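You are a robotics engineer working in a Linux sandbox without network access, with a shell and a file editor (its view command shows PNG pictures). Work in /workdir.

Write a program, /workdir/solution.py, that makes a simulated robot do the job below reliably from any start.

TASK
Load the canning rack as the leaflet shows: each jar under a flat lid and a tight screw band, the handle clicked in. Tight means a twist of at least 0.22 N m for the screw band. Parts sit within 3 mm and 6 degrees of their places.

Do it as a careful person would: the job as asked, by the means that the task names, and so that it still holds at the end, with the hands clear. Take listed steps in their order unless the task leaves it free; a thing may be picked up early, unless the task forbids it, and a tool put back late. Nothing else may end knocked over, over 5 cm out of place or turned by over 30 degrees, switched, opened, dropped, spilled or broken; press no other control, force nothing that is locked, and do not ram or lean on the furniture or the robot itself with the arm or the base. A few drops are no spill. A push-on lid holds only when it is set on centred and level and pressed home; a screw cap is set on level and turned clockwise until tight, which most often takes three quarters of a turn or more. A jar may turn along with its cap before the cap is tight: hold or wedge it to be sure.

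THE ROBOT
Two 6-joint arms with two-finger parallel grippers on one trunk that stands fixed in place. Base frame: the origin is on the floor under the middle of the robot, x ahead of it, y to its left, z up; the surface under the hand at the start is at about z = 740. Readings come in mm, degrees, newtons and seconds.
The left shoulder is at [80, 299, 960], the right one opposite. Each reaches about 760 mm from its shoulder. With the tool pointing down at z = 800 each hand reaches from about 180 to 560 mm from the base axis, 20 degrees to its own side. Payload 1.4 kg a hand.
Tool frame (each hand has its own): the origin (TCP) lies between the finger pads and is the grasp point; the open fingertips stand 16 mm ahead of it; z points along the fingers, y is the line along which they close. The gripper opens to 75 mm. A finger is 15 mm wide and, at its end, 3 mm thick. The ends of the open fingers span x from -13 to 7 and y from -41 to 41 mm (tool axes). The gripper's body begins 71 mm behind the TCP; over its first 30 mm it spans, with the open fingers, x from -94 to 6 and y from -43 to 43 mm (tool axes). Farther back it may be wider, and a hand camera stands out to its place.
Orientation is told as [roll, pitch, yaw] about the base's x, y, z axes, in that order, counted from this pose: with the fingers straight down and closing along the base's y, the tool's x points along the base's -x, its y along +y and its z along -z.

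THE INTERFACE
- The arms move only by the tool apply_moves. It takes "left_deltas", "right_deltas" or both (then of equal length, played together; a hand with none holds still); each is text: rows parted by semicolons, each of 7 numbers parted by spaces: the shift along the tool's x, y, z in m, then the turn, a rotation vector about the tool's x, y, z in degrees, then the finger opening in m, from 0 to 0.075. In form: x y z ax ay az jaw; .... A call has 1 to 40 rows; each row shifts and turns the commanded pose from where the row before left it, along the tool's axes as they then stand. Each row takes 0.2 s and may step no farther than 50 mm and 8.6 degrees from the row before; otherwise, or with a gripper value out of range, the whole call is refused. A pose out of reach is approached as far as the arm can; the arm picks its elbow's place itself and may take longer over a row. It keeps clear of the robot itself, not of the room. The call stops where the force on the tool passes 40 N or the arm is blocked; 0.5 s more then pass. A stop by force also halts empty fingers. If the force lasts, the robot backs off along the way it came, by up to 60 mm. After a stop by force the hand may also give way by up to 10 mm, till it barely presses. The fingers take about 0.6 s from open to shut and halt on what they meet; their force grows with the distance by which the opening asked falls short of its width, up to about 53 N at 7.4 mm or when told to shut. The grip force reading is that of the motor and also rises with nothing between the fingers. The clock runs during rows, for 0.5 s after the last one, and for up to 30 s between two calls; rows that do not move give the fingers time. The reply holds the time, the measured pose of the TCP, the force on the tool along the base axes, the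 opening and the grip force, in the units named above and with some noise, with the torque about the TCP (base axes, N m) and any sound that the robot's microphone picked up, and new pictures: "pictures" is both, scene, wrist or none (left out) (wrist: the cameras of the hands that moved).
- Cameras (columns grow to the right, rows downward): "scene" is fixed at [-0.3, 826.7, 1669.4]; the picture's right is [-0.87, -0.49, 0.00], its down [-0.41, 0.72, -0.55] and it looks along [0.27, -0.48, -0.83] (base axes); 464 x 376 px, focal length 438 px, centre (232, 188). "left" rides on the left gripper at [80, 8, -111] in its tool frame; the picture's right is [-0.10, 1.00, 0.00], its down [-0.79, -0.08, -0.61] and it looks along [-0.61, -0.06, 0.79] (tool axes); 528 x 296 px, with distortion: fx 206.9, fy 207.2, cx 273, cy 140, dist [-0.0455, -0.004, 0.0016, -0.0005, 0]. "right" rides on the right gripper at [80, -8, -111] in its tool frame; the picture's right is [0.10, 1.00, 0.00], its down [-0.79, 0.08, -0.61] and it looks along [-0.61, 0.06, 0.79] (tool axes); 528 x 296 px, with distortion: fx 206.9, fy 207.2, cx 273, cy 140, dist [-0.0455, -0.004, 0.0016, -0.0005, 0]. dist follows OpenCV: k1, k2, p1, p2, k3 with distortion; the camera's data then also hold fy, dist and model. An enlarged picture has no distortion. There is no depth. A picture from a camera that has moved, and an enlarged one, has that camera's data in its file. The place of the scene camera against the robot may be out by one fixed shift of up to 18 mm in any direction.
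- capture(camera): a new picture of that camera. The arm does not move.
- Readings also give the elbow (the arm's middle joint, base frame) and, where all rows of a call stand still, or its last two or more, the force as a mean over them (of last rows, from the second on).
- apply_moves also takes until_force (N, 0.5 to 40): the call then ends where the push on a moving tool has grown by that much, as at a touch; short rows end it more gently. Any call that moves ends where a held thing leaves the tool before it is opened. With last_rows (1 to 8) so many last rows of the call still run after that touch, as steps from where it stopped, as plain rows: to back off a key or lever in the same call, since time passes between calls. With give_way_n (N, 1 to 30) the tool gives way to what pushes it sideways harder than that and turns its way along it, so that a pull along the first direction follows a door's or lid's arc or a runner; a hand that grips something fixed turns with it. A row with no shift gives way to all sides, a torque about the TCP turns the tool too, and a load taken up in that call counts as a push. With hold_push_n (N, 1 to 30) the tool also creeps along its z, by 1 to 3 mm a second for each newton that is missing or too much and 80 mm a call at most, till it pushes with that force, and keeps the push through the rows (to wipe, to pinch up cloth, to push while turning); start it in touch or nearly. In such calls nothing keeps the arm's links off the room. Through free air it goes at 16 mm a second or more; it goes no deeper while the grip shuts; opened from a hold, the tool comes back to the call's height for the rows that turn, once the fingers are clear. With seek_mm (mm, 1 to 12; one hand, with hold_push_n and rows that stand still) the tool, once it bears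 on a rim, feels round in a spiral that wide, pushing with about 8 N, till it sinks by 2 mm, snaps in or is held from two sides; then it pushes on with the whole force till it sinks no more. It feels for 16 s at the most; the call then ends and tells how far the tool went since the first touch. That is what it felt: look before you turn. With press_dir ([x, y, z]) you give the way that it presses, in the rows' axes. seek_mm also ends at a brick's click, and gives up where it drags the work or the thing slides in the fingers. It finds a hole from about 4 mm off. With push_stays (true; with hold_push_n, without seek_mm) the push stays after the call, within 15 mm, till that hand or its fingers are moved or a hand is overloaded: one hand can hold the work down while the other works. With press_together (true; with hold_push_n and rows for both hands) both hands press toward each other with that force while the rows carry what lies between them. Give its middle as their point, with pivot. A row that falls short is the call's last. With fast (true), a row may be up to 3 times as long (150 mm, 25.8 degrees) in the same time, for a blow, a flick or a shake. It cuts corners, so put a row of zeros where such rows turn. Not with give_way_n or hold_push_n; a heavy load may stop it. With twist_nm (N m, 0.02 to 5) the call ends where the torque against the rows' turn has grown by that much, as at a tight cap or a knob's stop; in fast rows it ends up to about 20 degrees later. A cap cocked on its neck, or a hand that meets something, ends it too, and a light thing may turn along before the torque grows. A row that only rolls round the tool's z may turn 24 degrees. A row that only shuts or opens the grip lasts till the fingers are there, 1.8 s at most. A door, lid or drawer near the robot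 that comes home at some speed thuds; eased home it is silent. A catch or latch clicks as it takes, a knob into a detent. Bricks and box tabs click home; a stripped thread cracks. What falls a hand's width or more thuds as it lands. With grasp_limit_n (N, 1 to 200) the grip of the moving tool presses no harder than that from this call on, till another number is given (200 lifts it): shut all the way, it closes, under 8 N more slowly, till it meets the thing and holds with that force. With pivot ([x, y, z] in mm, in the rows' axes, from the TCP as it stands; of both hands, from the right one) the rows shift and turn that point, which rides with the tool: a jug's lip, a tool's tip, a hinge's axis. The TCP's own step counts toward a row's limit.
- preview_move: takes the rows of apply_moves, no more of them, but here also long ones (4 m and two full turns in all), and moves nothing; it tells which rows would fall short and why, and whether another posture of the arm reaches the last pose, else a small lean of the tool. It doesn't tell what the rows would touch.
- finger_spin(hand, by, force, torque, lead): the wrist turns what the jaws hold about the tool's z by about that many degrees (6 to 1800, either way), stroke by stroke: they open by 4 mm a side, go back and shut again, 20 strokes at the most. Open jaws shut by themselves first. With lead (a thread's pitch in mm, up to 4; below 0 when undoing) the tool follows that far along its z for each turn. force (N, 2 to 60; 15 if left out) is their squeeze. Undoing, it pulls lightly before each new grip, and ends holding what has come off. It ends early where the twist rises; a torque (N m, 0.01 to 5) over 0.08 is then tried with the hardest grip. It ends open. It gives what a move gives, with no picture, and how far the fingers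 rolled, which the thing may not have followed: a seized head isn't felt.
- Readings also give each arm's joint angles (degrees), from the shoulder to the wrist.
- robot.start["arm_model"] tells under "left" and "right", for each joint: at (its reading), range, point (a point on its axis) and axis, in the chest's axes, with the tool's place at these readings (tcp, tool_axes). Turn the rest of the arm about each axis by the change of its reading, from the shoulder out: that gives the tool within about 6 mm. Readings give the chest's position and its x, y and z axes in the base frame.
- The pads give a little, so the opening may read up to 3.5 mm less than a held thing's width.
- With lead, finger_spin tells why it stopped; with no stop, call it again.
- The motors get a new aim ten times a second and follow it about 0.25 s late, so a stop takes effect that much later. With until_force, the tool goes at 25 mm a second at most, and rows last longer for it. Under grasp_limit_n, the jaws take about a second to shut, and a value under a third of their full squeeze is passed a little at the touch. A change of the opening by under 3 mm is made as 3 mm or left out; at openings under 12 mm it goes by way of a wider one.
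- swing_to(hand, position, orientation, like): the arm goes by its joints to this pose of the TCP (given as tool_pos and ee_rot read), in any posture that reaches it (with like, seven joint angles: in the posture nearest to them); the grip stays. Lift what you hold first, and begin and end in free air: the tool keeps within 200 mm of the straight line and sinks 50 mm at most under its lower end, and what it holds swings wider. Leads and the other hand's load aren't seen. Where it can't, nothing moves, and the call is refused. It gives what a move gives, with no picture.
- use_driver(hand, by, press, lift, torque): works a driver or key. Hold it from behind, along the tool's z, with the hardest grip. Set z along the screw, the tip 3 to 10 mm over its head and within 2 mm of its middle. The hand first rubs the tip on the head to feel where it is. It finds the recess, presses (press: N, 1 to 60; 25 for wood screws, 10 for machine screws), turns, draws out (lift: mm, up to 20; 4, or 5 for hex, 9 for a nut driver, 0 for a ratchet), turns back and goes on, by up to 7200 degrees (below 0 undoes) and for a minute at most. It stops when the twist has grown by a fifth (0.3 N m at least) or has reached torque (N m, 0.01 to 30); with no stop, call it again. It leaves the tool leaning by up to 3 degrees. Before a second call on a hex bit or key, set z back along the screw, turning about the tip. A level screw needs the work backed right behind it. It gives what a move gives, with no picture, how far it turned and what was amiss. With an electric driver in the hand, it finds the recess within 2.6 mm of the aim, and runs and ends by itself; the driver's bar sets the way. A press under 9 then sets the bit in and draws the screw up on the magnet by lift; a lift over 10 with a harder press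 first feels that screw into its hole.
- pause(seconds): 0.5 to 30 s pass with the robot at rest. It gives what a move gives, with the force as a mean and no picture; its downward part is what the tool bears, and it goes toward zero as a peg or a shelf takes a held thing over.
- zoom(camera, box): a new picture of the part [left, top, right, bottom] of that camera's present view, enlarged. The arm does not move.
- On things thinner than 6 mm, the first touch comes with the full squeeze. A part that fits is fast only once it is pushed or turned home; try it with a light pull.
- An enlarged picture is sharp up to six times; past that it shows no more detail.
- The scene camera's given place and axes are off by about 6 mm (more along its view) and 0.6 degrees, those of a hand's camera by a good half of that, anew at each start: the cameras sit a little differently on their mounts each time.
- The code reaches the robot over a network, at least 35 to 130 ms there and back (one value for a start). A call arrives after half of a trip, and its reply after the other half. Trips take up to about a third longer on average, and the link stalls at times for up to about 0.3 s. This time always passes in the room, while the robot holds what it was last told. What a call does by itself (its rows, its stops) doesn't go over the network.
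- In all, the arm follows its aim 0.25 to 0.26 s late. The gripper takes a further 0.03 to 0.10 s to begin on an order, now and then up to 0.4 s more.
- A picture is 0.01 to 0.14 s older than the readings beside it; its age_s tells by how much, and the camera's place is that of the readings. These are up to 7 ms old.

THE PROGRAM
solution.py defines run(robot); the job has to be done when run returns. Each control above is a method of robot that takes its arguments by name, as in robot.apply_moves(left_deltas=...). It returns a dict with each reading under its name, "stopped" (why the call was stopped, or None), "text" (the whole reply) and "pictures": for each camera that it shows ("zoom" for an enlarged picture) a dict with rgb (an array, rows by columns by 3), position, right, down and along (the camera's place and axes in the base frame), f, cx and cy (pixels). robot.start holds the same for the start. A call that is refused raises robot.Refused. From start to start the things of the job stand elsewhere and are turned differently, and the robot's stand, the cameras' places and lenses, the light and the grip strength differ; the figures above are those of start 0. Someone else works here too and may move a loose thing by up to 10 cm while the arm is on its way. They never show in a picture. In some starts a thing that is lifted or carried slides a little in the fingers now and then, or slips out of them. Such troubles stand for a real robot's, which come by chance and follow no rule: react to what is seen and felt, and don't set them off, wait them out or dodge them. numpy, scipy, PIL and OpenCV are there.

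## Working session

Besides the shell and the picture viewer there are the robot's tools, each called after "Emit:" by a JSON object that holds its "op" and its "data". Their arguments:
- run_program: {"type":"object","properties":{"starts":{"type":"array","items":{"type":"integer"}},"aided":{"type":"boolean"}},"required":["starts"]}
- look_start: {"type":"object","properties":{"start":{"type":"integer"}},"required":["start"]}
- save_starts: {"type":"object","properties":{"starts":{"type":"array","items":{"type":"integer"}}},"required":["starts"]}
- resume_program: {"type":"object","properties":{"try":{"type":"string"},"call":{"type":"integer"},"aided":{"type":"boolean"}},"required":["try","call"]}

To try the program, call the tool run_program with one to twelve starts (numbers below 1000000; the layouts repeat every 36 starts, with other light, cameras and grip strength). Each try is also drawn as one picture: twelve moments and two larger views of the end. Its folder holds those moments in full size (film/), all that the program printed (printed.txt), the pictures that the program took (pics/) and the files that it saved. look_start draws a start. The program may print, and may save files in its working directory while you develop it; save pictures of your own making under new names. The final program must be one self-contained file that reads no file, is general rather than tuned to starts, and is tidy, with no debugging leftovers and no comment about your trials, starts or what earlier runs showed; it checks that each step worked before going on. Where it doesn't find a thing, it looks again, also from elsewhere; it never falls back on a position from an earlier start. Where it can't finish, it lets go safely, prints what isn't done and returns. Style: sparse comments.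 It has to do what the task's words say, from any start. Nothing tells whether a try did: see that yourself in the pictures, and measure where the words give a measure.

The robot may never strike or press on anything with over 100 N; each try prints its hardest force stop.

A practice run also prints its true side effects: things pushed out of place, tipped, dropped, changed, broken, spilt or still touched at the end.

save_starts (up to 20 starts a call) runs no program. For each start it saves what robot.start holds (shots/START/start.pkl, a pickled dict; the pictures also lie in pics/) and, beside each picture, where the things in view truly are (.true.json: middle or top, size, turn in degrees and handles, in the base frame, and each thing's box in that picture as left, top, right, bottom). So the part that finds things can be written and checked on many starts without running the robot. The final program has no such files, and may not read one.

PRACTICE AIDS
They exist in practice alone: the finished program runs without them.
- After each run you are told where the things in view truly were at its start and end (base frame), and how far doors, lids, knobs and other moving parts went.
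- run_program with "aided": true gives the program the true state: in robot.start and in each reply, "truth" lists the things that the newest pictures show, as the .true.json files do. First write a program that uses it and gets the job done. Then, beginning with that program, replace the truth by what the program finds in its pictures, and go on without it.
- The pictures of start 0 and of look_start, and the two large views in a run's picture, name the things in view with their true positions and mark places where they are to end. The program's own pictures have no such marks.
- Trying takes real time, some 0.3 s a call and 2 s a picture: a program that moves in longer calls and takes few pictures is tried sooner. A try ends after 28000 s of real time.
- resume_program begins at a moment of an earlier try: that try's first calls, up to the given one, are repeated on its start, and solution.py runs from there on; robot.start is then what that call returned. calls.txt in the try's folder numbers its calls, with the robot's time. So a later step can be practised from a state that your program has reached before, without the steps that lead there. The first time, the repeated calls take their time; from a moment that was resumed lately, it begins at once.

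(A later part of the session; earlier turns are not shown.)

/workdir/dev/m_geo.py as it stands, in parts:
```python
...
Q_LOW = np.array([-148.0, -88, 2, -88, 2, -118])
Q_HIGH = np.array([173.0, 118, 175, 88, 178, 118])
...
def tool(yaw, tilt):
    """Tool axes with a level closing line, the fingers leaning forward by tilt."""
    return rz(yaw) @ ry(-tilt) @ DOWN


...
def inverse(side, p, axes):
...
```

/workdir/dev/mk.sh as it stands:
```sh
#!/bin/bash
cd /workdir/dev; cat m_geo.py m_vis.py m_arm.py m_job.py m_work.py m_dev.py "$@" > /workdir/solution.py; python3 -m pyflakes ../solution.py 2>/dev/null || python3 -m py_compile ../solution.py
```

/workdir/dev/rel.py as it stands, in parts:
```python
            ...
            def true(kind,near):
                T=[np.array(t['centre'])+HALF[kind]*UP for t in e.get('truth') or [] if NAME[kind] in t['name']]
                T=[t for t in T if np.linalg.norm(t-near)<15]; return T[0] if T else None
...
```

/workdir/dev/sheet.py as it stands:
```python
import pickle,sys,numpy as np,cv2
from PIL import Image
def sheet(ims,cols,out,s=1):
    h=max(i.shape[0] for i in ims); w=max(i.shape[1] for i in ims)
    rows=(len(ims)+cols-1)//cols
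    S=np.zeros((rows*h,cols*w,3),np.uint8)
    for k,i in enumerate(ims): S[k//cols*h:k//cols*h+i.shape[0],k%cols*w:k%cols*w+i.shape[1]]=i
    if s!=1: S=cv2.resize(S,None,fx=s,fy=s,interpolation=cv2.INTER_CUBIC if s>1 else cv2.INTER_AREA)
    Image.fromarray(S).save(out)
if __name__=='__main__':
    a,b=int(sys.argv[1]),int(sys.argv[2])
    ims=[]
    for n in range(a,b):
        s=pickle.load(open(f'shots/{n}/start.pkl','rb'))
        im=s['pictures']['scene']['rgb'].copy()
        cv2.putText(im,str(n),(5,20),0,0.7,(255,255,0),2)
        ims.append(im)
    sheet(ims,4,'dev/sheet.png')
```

```bash
cd /workdir/dev; cat x2.py; echo -------; cat mock.py; echo ------; cat res.py; echo; cat tools.py; ls ../runs | tail -30
```

```text
def run(robot):
    job = resumed(robot); arm = job.left; k = 5
    job.fetch("band", job.ring(k, JAR_TOP))
    lid, axis, axes = job.over_jar(k, "lid")
    foot = job.hold.foot; R = rz(bearing(axes[:, 1]) - 90); out = R[:, 0]
    lid = lid + R @ [-1.5, 0.5, 1.7]
    lean = 11
    leaning = rot(lean * np.cross(UP, out)) @ axes
    for dx, dy in [(2,0),(4,0),(6,0),(0,0),(-2,0),(2,2),(2,-2),(2,3.5),(2,-3.5),(4,3),(4,-3),(0,2),(0,-2),(2,0)]:
        d = R @ [dx, dy, 0]
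        arm.move(lid + d + 10 * UP - leaning @ foot, leaning, 15.0, 2)
        arm.trim(lid + d + 9 * arm.arc(foot), foot, 0.9, 3.0, 4)
        job.log('over', dx, dy, (arm.point(foot) - lid - 9 * arm.arc(foot) * (arm.point(foot) - lid)[2] / 9) @ R)
        arm.lower(foot, lid[2] - 3, 2.0)
        job.log('  landed', (arm.point(foot) - lid) @ R, arm.reply['left_force'])
        arm.look(lid + circle(36, 22), lid + circle(36, -4))
        arm.follow([(lid + R @ [s, dy, -4] - leaning @ foot, leaning) for s in (dx - 2, dx - 4, dx - 6)], 1, -2.5 * UP - 0.8 * out)
        job.log('  drawn', (arm.point(foot) - lid) @ R, arm.reply['left_force'], job.true('jelly', lid), job.true('flat', lid))
        arm.look(lid + circle(36, 22), lid + circle(36, -4))
        arm.move(lid + R @ [1.5, 0, 0] - leaning @ foot, leaning, 3.0, 0)
        arm.move(lid + R @ [2, 0, 12] - leaning @ foot, leaning, 4.0, 1)
        j = job.true('jelly', lid)
        if j:
            seen = np.array([j[0], j[1], 0.]); first = locals().get('first', seen); lid = lid + seen - first; first = seen
-------
"""Kinematic stand-in for the robot with perfect eyes: catches logic and reach errors."""
import sys,os,json,glob,pickle,io,time
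import numpy as np
os.makedirs('/tmp/mock',exist_ok=True); os.chdir('/tmp/mock')
exec(compile(open('/workdir/solution.py').read(),'/workdir/solution.py','exec'))
class W: pass
def layout(s):
    T={}
    for f in glob.glob(f'/workdir/shots/{s}/pics/*.true.json'):
        d=json.load(open(f)); d=d if isinstance(d,list) else d.get('things',d)
        for t in d: T[t['name'],tuple(t['centre'])]=t
    rng=np.random.default_rng(s); W.things=[]
    for t in T.values():
        c=np.array(t['centre'],float)
        if 'rack' in t['name']: W.rack=np.r_[c[:2],t['yaw']%60]
        elif 'jelly' in t['name']: W.things.append(dict(kind='jar',top=c+(37*UP if t['tilt']<30 else [0,37,0]),axis=UP if t['tilt']<30 else np.array([0,1.,0])))
        elif 'lid' in t['name']: W.things.append(dict(kind='lid',top=c+2.3*UP,axis=UP))
        elif 'band' in t['name']: W.things.append(dict(kind='band',top=c+7*UP,axis=UP))
    lids=np.mean([t['top'] for t in W.things if t['kind']=='lid'],0); jars=np.mean([t['top'] for t in W.things if t['kind']=='jar'],0)
    for kind,n,c,z,sp in (('band',3,lids+[210,0,0],764,(70,110,0)),('handle',1,jars+[130,-110,0],911,(40,30,0))):
        while n:
            p=at_height(c,z)+rng.uniform(-1,1,3)*sp
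            if min(flat(p-t['top']) for t in W.things)>(60 if kind=='band' else 62-rng.random()*10): W.things.append(dict(kind=kind,top=p,axis=UP)); n-=1
class Robot:
    class Refused(Exception): pass
    def __init__(s,n):
        s.start=pickle.load(open(f'/workdir/shots/{n}/start.pkl','rb')); s.clock=0; s.calls=0; s.held=None
        s.arms={h:Arm(s,h) for h in SIDE}
        for a in s.arms.values(): a.tw=0
    def reply(s,**k):
        r=dict(stopped=None,text='',clock=s.clock,pictures={},**k)
        for h,a in s.arms.items():
            p,x=forward(a.side,a.q); r[h+'_tool_pos']=p; r[h+'_ee_rot']=Rotation.from_matrix(x@DOWN).as_euler('xyz',degrees=True)
            r[h+'_grip_width']=a.width; r[h+'_force']=np.zeros(3); r[h+'_torque']=np.array([0,0,.6*(abs(x[2,1])>.2)]); r[h+'_joint angles']=[0]*7
        if s.held and s.held[0]['kind']=='handle' and s.held[0]['top'][2]<925 and flat(s.held[0]['top'][:2]-W.rack[:2])<9: r['text']='heard: snap'
        return r
    def swing_to(s,hand,position,orientation,like):
        s.arms[hand].command=np.array(position),Rotation.from_euler('xyz',orientation,degrees=True).as_matrix()@DOWN; return s.reply()
    def apply_moves(s,pictures,**k):
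        h='left' if 'left_deltas' in k else 'right'; a=s.arms[h]; s.calls+=1; s.clock+=.6
        for row in k[h+'_deltas'].split(';'):
            v=np.array(row.split(),float); p,x=a.command; a.command=p+x@v[:3]*1000,x@rot(v[3:6]); s.clock+=.2
            assert np.linalg.norm(v[:3])<=.05 and np.linalg.norm(v[3:6])<=8.6
            load=(s.held is not None and s.held[0]['kind']=='jar')*2.5; a.load=load; c=inverse(a.side,*a.command)-a.sag(a.q); old=a.pose()[1]
            a.q=np.clip(a.q,c-a.drag(a.q,1)*1.1,c-a.drag(a.q,-1)*1.1); p,x=a.pose()
            if s.held and s.held[3]==h:
                t=s.held[0]
                if 'thread' in t: t['thread']+=max(0,-rotvec(x@old.T)[2]); t['top'][2]=BAND_TOP+max(0,5-t['thread']/100)
                else: t['top'],t['axis']=p+x@s.held[1],x@s.held[2]
            if v[6]==0 and a.width>60:
                near=[t for t in W.things if np.linalg.norm(t['top']-t['axis']*min(GRIP_DEPTH[t['kind']]-8,30)-p)<22]
                t=max(near,key=lambda t:t['top'][2]) if near else None
                a.width=np.mean(GRIP_WIDTH[t['kind']]) if t else 0; s.held=t and (t,(t['top']-p)@x,t['axis']@x,h)
            elif v[6]>0:
                if s.held and s.held[3]==h:
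                    t=s.held[0]; s.held=None; inrack=flat(t['top'][:2]-W.rack[:2])<110
                    if t['kind']!='handle':
                        if t['axis'][2]>.8: t['axis']=UP; t['top'][2]={'jar':JAR_TOP,'lid':LID_TOP,'band':t['top'][2] if 'thread' in t else BAND_TOP+5}[t['kind']] if inrack else {'jar':824,'lid':772,'band':764}[t['kind']]
                        else: t['top'][2]=778
                    if inrack and t['kind']=='band':
                        t.setdefault('thread',0); t['top'][:2]=min((u['top'] for u in W.things if u['kind']=='jar'),key=lambda q:flat(q-t['top']))[:2]
                a.width=v[6]*1000
        return s.reply()
    def capture(s,camera): s.clock+=.1; return dict(pictures={camera:s.start['pictures'][camera]})
    def zoom(s,camera,box): s.clock+=.1; return dict(pictures={'zoom':s.start['pictures'][camera]})
def near(kind,g,within,lying=False):
    c=[t for t in W.things if t['kind']==kind and (t['axis'][2]<.5)==lying and np.linalg.norm((t['top']-37*t['axis']*lying-g)*[1,1,.5])<within+6]
    return c[0] if c else None
def measure(view,kind,g,within=12,depth=6,axes=None):
    t=near(kind,g,within); return (t['top'].copy(),levelling(t['axis']).T,1.) if t else (g,np.eye(3),0.)
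def coloured_like(*a): return True
def measure_knob(view,g,within=12,depth=4):
    t=near('handle',g,within); return (1.,t['top'].copy()) if t else (0.,g)
def measure_lying(view,g,within=12):
    t=near('jar',g,within,True); return (1.,t['top']-37*t['axis'],bearing(t['axis'])) if t else (0.,g,0)
def vis(view,kind,allowed,lying=False): return [t for t in W.things if t['kind']==kind and (t['axis'][2]<.5)==lying and allowed(t['top']) and view.free(view.project(t['top'])) and flat(t['top']-view.p)<350]
def find_round(view,kind,z,allowed): return [(.8,t['top'].copy()) for t in vis(view,kind,allowed)]
def find_knob(view,allowed): return find_round(view,'handle',0,allowed)
def find_lying(view,allowed): return [(.8,t['top']-37*t['axis'],bearing(t['axis'])) for t in vis(view,'jar',allowed,True)]
def track_rack(view,rack,within,turn): return W.rack,PLATE,15
def measure_socket(view,g): return at_height(W.rack,SOCKET_TOP)
def measure_rod(view,tip,axis): return tip,1.
def cal(self): self.rack=W.rack.copy()
def calr(self): self.search(RIGHT_VIEWS[:4],('lid','band'),lambda:False)
Table.calibrate_left,Table.calibrate_right=cal,calr
for n in map(int,sys.argv[1:]):
    layout(n); r=Robot(n); t=time.time()
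    if 'LOG' in globals(): LOG.write(f'######## {n}\n')
    run(r)
    print(n,'clock %.0f calls %d cpu %.0f'%(r.clock,r.calls,time.time()-t),'in rack',{k:sum(t['kind']==k and flat(t['top'][:2]-W.rack[:2])<95 for t in W.things) for k in ('jar','lid','band','handle')},flush=True)
------
import sys,pickle,base64,glob,subprocess,zlib
# res.py driver.py run:start:call ... : builds a solution that restores the saved state of these moments (chosen by the tool's position)
states={}
for a in sys.argv[2:]:
    run,s,n=map(int,a.split(':')); d=glob.glob('/workdir/runs/%03d_start%d'%(run,s))[0]
    f=open(d+'/states.pkl','rb'); st=None
    while True:
        try: m,x=pickle.load(f)
        except EOFError: break
        if m==n: st=x
    assert st is not None,a
    states[a]=st
blob=base64.b64encode(zlib.compress(pickle.dumps(states))).decode()
open('/tmp/_state.py','w').write(f'''
import base64, zlib
def resumed(robot):
    job = begin(robot); S = pickle.loads(zlib.decompress(base64.b64decode("{blob}")))
    key = min(S, key=lambda k: np.linalg.norm(S[k]['left']['read'][0] - robot.start['left_tool_pos']))
    job.restore(S[key]); job.log('resumed', key); return job
''')
subprocess.run(['./mk.sh','/tmp/_state.py',sys.argv[1]])

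import pickle,glob,json,numpy as np,cv2,sys
from PIL import Image
sys.path.insert(0,'/workdir/dev')
from sheet import sheet
np.set_printoptions(precision=2,suppress=True,linewidth=170)
def rundir(n): return glob.glob('/workdir/runs/'+('%03d_start%d'%n if isinstance(n,tuple) else '%03d_*'%int(n)))[0]
def loadpic(f):
    d=json.load(open(f[:-4]+'.json')); d={k:(np.array(v) if isinstance(v,list) else v) for k,v in d.items()}
    d['rgb']=np.array(Image.open(f).convert('RGB')); d['file']=f; return d
def loadlog(n,pics=True):
    d=rundir(n); f=open(d+'/log.pkl','rb'); L=[]
    while True:
        try: L.append(pickle.load(f))
        except EOFError: break
    if pics:
        files={c:sorted(glob.glob(d+f'/pics/*_{c}.png'),key=lambda s:int(s.split('/')[-1].split('_')[0])) for c in ['scene','left','right','zoom']}
        for e in L[::-1]:
            for c,p in e[3].get('pictures',{}).items():
                if files[c]: p['file']=files[c].pop()
    return L
def rgb(p):
    if 'rgb' not in p: p['rgb']=np.array(Image.open(p['file']).convert('RGB'))
    return p
def show(ims,cols=2,s=1): sheet(ims,cols,'/workdir/dev/sheet.png',s)
def pose_of(r,h):
    from scipy.spatial.transform import Rotation
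    return np.array(r[h+'_tool_pos']),Rotation.from_euler('xyz',r[h+'_ee_rot'],degrees=True).as_matrix()@np.diag([-1.,1,-1])
017_start0
017_start10
017_start6
018_start2
018_start6
018_start7
019_start12
019_start13
019_start2
019_start6
019_start7
019_start9
020_start12
020_start13
020_start17
020_start2
020_start6
020_start9
021_start0
021_start1
021_start12
021_start13
021_start17
021_start2
021_start4
021_start6
021_start7
021_start9
022_start0
023_start0
```

```bash
cd /workdir; cat runs/023_start0/notes.txt | head -80; ls runs/023_start0 runs/023_start0/film; cat runs/023_start0/printed.txt | tail -20
```

```text
0 428s resumed 21:0:282
0 428s travel 1 25.84 24
2 434s locate band [585.3 -76.2 764.8] 0.54 8.76 False
2 434s travel 1 42.76 24
4 438s scan ((band [396.4 -93.1 761.0] 0.45) (band [552.5 9.3 761.0] 0.71) (band [579.1 82.9 761.0] 0.42) (band [440.9 82.8 761.0] 0.92) (band [360.3 27.5 761.0] 0.78) (band [621.5 -87.4 761.0] 0.72) (band [750.7 151.0 761.0] 0.30))
4 438s travel 1 25.84 24
6 441s locate band [591.0 -72.9 762.3] 0.51 9.99 False
6 441s travel 1 42.87 24
8 445s scan ((band [396.4 -93.1 761.0] 0.45) (band [552.5 9.3 761.0] 0.71) (band [579.1 82.9 761.0] 0.42) (band [440.9 82.8 761.0] 0.92) (band [360.3 27.5 761.0] 0.78) (band [750.7 151.0 761.0] 0.30) (band [621.5 -87.0 761.0] 0.67))
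8 445s travel 1 26.97 24
10 448s locate band [553.1 6.4 761.8] 0.98 0.47 True
10 448s pick left band [553.1 6.4 761.8] (12.25 -15.56 20)
14 454s at [0.49 -0.03 1.14]
15 455s width 53.70
16 457s travel 1 38.50 24
18 460s hold [-0.3 -0.0 8.0] [1.9 -0.0 4.4] 0.90 [-0.26 -0.21 0.00]
18 460s target lid [482.4 251.3 822.2] [1.9 1.2 -0.5] 0.98 [-0.10 -0.64 0.00]
20 463s over 2 0 [2.3 0.5 0.0]
21 465s   landed [0.6 -0.0 -3.3] (-0.90 -0.30 3.10)
23 466s   drawn [-2.3 0.4 -3.4] (3.50 -1.20 2.20) (481 251 784 7 0) (481 251 821 -178 0)
28 471s over 4 0 [4.5 0.2 0.0]
29 473s   landed [4.1 -0.4 -1.4] (-1.30 1.10 2.30)
31 474s   drawn [-4.7 0.4 -3.7] (2.70 -0.30 1.80) (480 251 784 7 0) (480 251 821 -178 2)
36 479s over 6 0 [6.3 -0.4 0.0]
37 481s   landed [5.5 0.0 -1.0] (-0.60 -0.60 2.30)
39 482s   drawn [3.4 1.2 -1.3] (3.10 -1.10 2.80) (478 252 784 7 0) (478 251 821 -168 1)
44 487s over 0 0 [-0.50 0.50 0.00]
45 489s   landed [-1.8 0.5 -3.1] (-1.40 0.40 0.40)
47 490s   drawn [-2.6 -0.2 -4.4] (3.80 0.50 2.00) (477 251 784 7 0) (478 251 821 -173 0)
54 498s over -2 0 [-2.5 0.4 0.0]
55 500s   landed [-2.2 -0.5 -2.3] (-0.70 -0.70 0.50)
57 501s   drawn [-2.6 0.4 -4.4] (4.20 -1.10 0.80) (477 251 784 7 0) (476 252 821 -173 0)
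64 509s over 2 2 [1.38 1.45 0.00]
65 511s   landed [0.1 2.5 -2.7] (-0.60 0.50 1.60)
67 512s   drawn [-2.2 0.9 -4.4] (1.60 0.00 1.10) (477 251 784 7 0) (478 253 821 -175 2)
72 517s over 2 -2 [1.6 -2.0 0.0]
73 519s   landed [1.0 -1.7 -0.6] (-2.10 -0.10 3.80)
75 520s   drawn [-2.6 -1.2 -4.5] (3.80 0.40 1.60) (477 251 784 7 0) (477 252 822 -175 4)
81 527s over 2 3.50 [2.4 3.5 0.0]
82 528s   landed [2.8 2.9 1.6] (-2.10 1.00 3.30)
84 530s   drawn [-0.6 2.7 1.1] (3.70 -1.10 3.80) (477 251 784 6 0) (477 250 823 -174 7)
90 536s over 2 -3.50 [1.4 -4.0 0.0]
91 537s   landed [2.6 -3.9 3.3] (-2.10 0.90 3.80)
93 539s   drawn [-2.2 -3.3 2.7] (2.50 -0.40 4.10) (477 251 784 6 0) (478 245 826 -179 9)
98 544s over 4 3 [4.4 2.3 0.0]
99 546s   landed [4.1 1.7 -0.3] (-1.00 0.40 3.90)
101 547s   drawn [2.0 2.5 -0.4] (3.00 -1.20 3.20) (477 251 784 6 0) (476 251 822 -178 4)
108 554s over 4 -3 [3.5 -3.1 0.0]
109 556s   landed [3.2 -1.8 -0.1] (-2.50 0.40 2.70)
111 557s   drawn [-2.8 -2.3 -4.7] (3.00 -0.40 2.20) (477 251 784 6 0) (477 252 822 176 4)
119 566s over 0 2 [-0.0 1.6 0.0]
120 568s   landed [0.5 1.6 1.2] (-1.40 -0.20 3.80)
122 569s   drawn [-3.1 0.2 -4.8] (3.60 -0.70 1.90) (477 250 784 6 0) (476 250 823 -168 7)
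130 578s over 0 -2 [-0.7 -3.2 0.0]
131 579s   landed [-0.6 -2.0 -0.5] (-3.30 0.50 3.20)
133 581s   drawn [-3.1 -0.8 -2.1] (3.20 -0.80 2.10) (477 250 784 6 0) (476 250 822 -173 4)
140 589s over 2 0 [1.7 0.1 0.0]
141 590s   landed [0.6 -0.3 -1.8] (0.70 -0.30 2.20)
143 592s   drawn [-3.3 0.1 -4.8] (3.70 -0.10 1.30) (477 250 784 6 0) (477 251 821 -174 0)
runs/023_start0:
calls.txt
film
film.png
log.pkl
notes.txt
pics
printed.txt
solution.py
states.pkl

runs/023_start0/film:
00_428s.png
01_451s.png
02_451s.png
03_476s.png
04_501s.png
05_501s.png
06_528s.png
07_528s.png
08_557s.png
09_587s.png
10_587s.png
11_594s.png
```

View /workdir/start0/pics/000_scene.png

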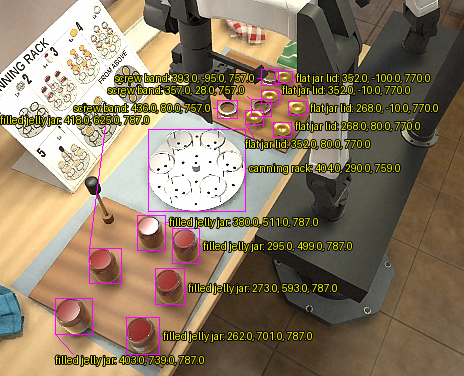

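```bash
cd /workdir/dev; cat > g5.py <<'EOF'
exec(open('m_geo.py').read())
for z in (765, 815):
  for tilt in (-20,-10,0,10,20,30,40,46):
    ax=tool(0,tilt); out=[]
    for lim in (28,38,45,65):
        best=0
        for r in range(150,800,2):
            q=inverse(1,np.array([60+r,300,z])-ax@[0,0,12],ax)
            if q[2]>lim and (q>Q_LOW+3).all() and (q<Q_HIGH-3).all(): best=r
        out.append(best)
    print(z,tilt,out)
EOF
python3 g5.py; cd ..; echo; grep -h " hold " runs/02[01]_*/notes.txt | awk '{print $(NF-3)}' | sort -n | head -30 | tr '\n' ' '; grep -h " hold " runs/02[01]_*/notes.txt | wc -l; grep -h " track " runs/02[01]_*/notes.txt | awk '{print $4}' | sort -n | uniq -c; python3 - <<'EOF'
import glob,json,numpy as np
R=[]
for s in range(20):
    for f in glob.glob(f'/workdir/shots/{s}/pics/*scene.true.json'):
        d=json.load(open(f)); d=d if isinstance(d,list) else d.get('things',d)
        for t in d:
            if 'rack' in t['name']: R.append(t['centre'][:2])
R=np.array(R); print(np.round(np.hypot(*(R-[60,300]).T)))
EOF
```

```text
765 -20 [392, 392, 388, 356]
765 -10 [442, 434, 426, 396]
765 0 [484, 476, 468, 436]
765 10 [528, 520, 512, 480]
765 20 [574, 566, 558, 526]
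765 30 [618, 610, 602, 570]
765 40 [660, 652, 644, 612]
765 46 [682, 674, 666, 636]
815 -20 [370, 370, 370, 350]
815 -10 [428, 428, 420, 388]
815 0 [476, 468, 460, 428]
815 10 [520, 512, 504, 472]
815 20 [564, 558, 550, 516]
815 30 [610, 602, 594, 562]
815 40 [654, 646, 638, 606]
815 46 [678, 670, 664, 632]

0.19 0.49 0.50 0.52 0.53 0.58 0.65 0.68 0.70 0.74 0.76 0.76 0.77 0.77 0.78 0.78 0.79 0.80 0.80 0.83 0.83 0.84 0.84 0.86 0.86 0.86 0.86 0.86 0.86 0.87 151
      2 0
      2 2
      2 3
      4 4
      2 5
     12 6
     15 7
      3 8
      9 9
     15 10
      8 11
      9 12
      7 13
      4 14
      5 15
      1 16
      1 20
      1 21
      1 22
      4 24
      5 25
      1 26
[344. 398. 521. 356. 370. 414. 432. 474. 419. 377. 409. 337. 425. 302.
 344. 411. 467. 325. 475. 355.]
```

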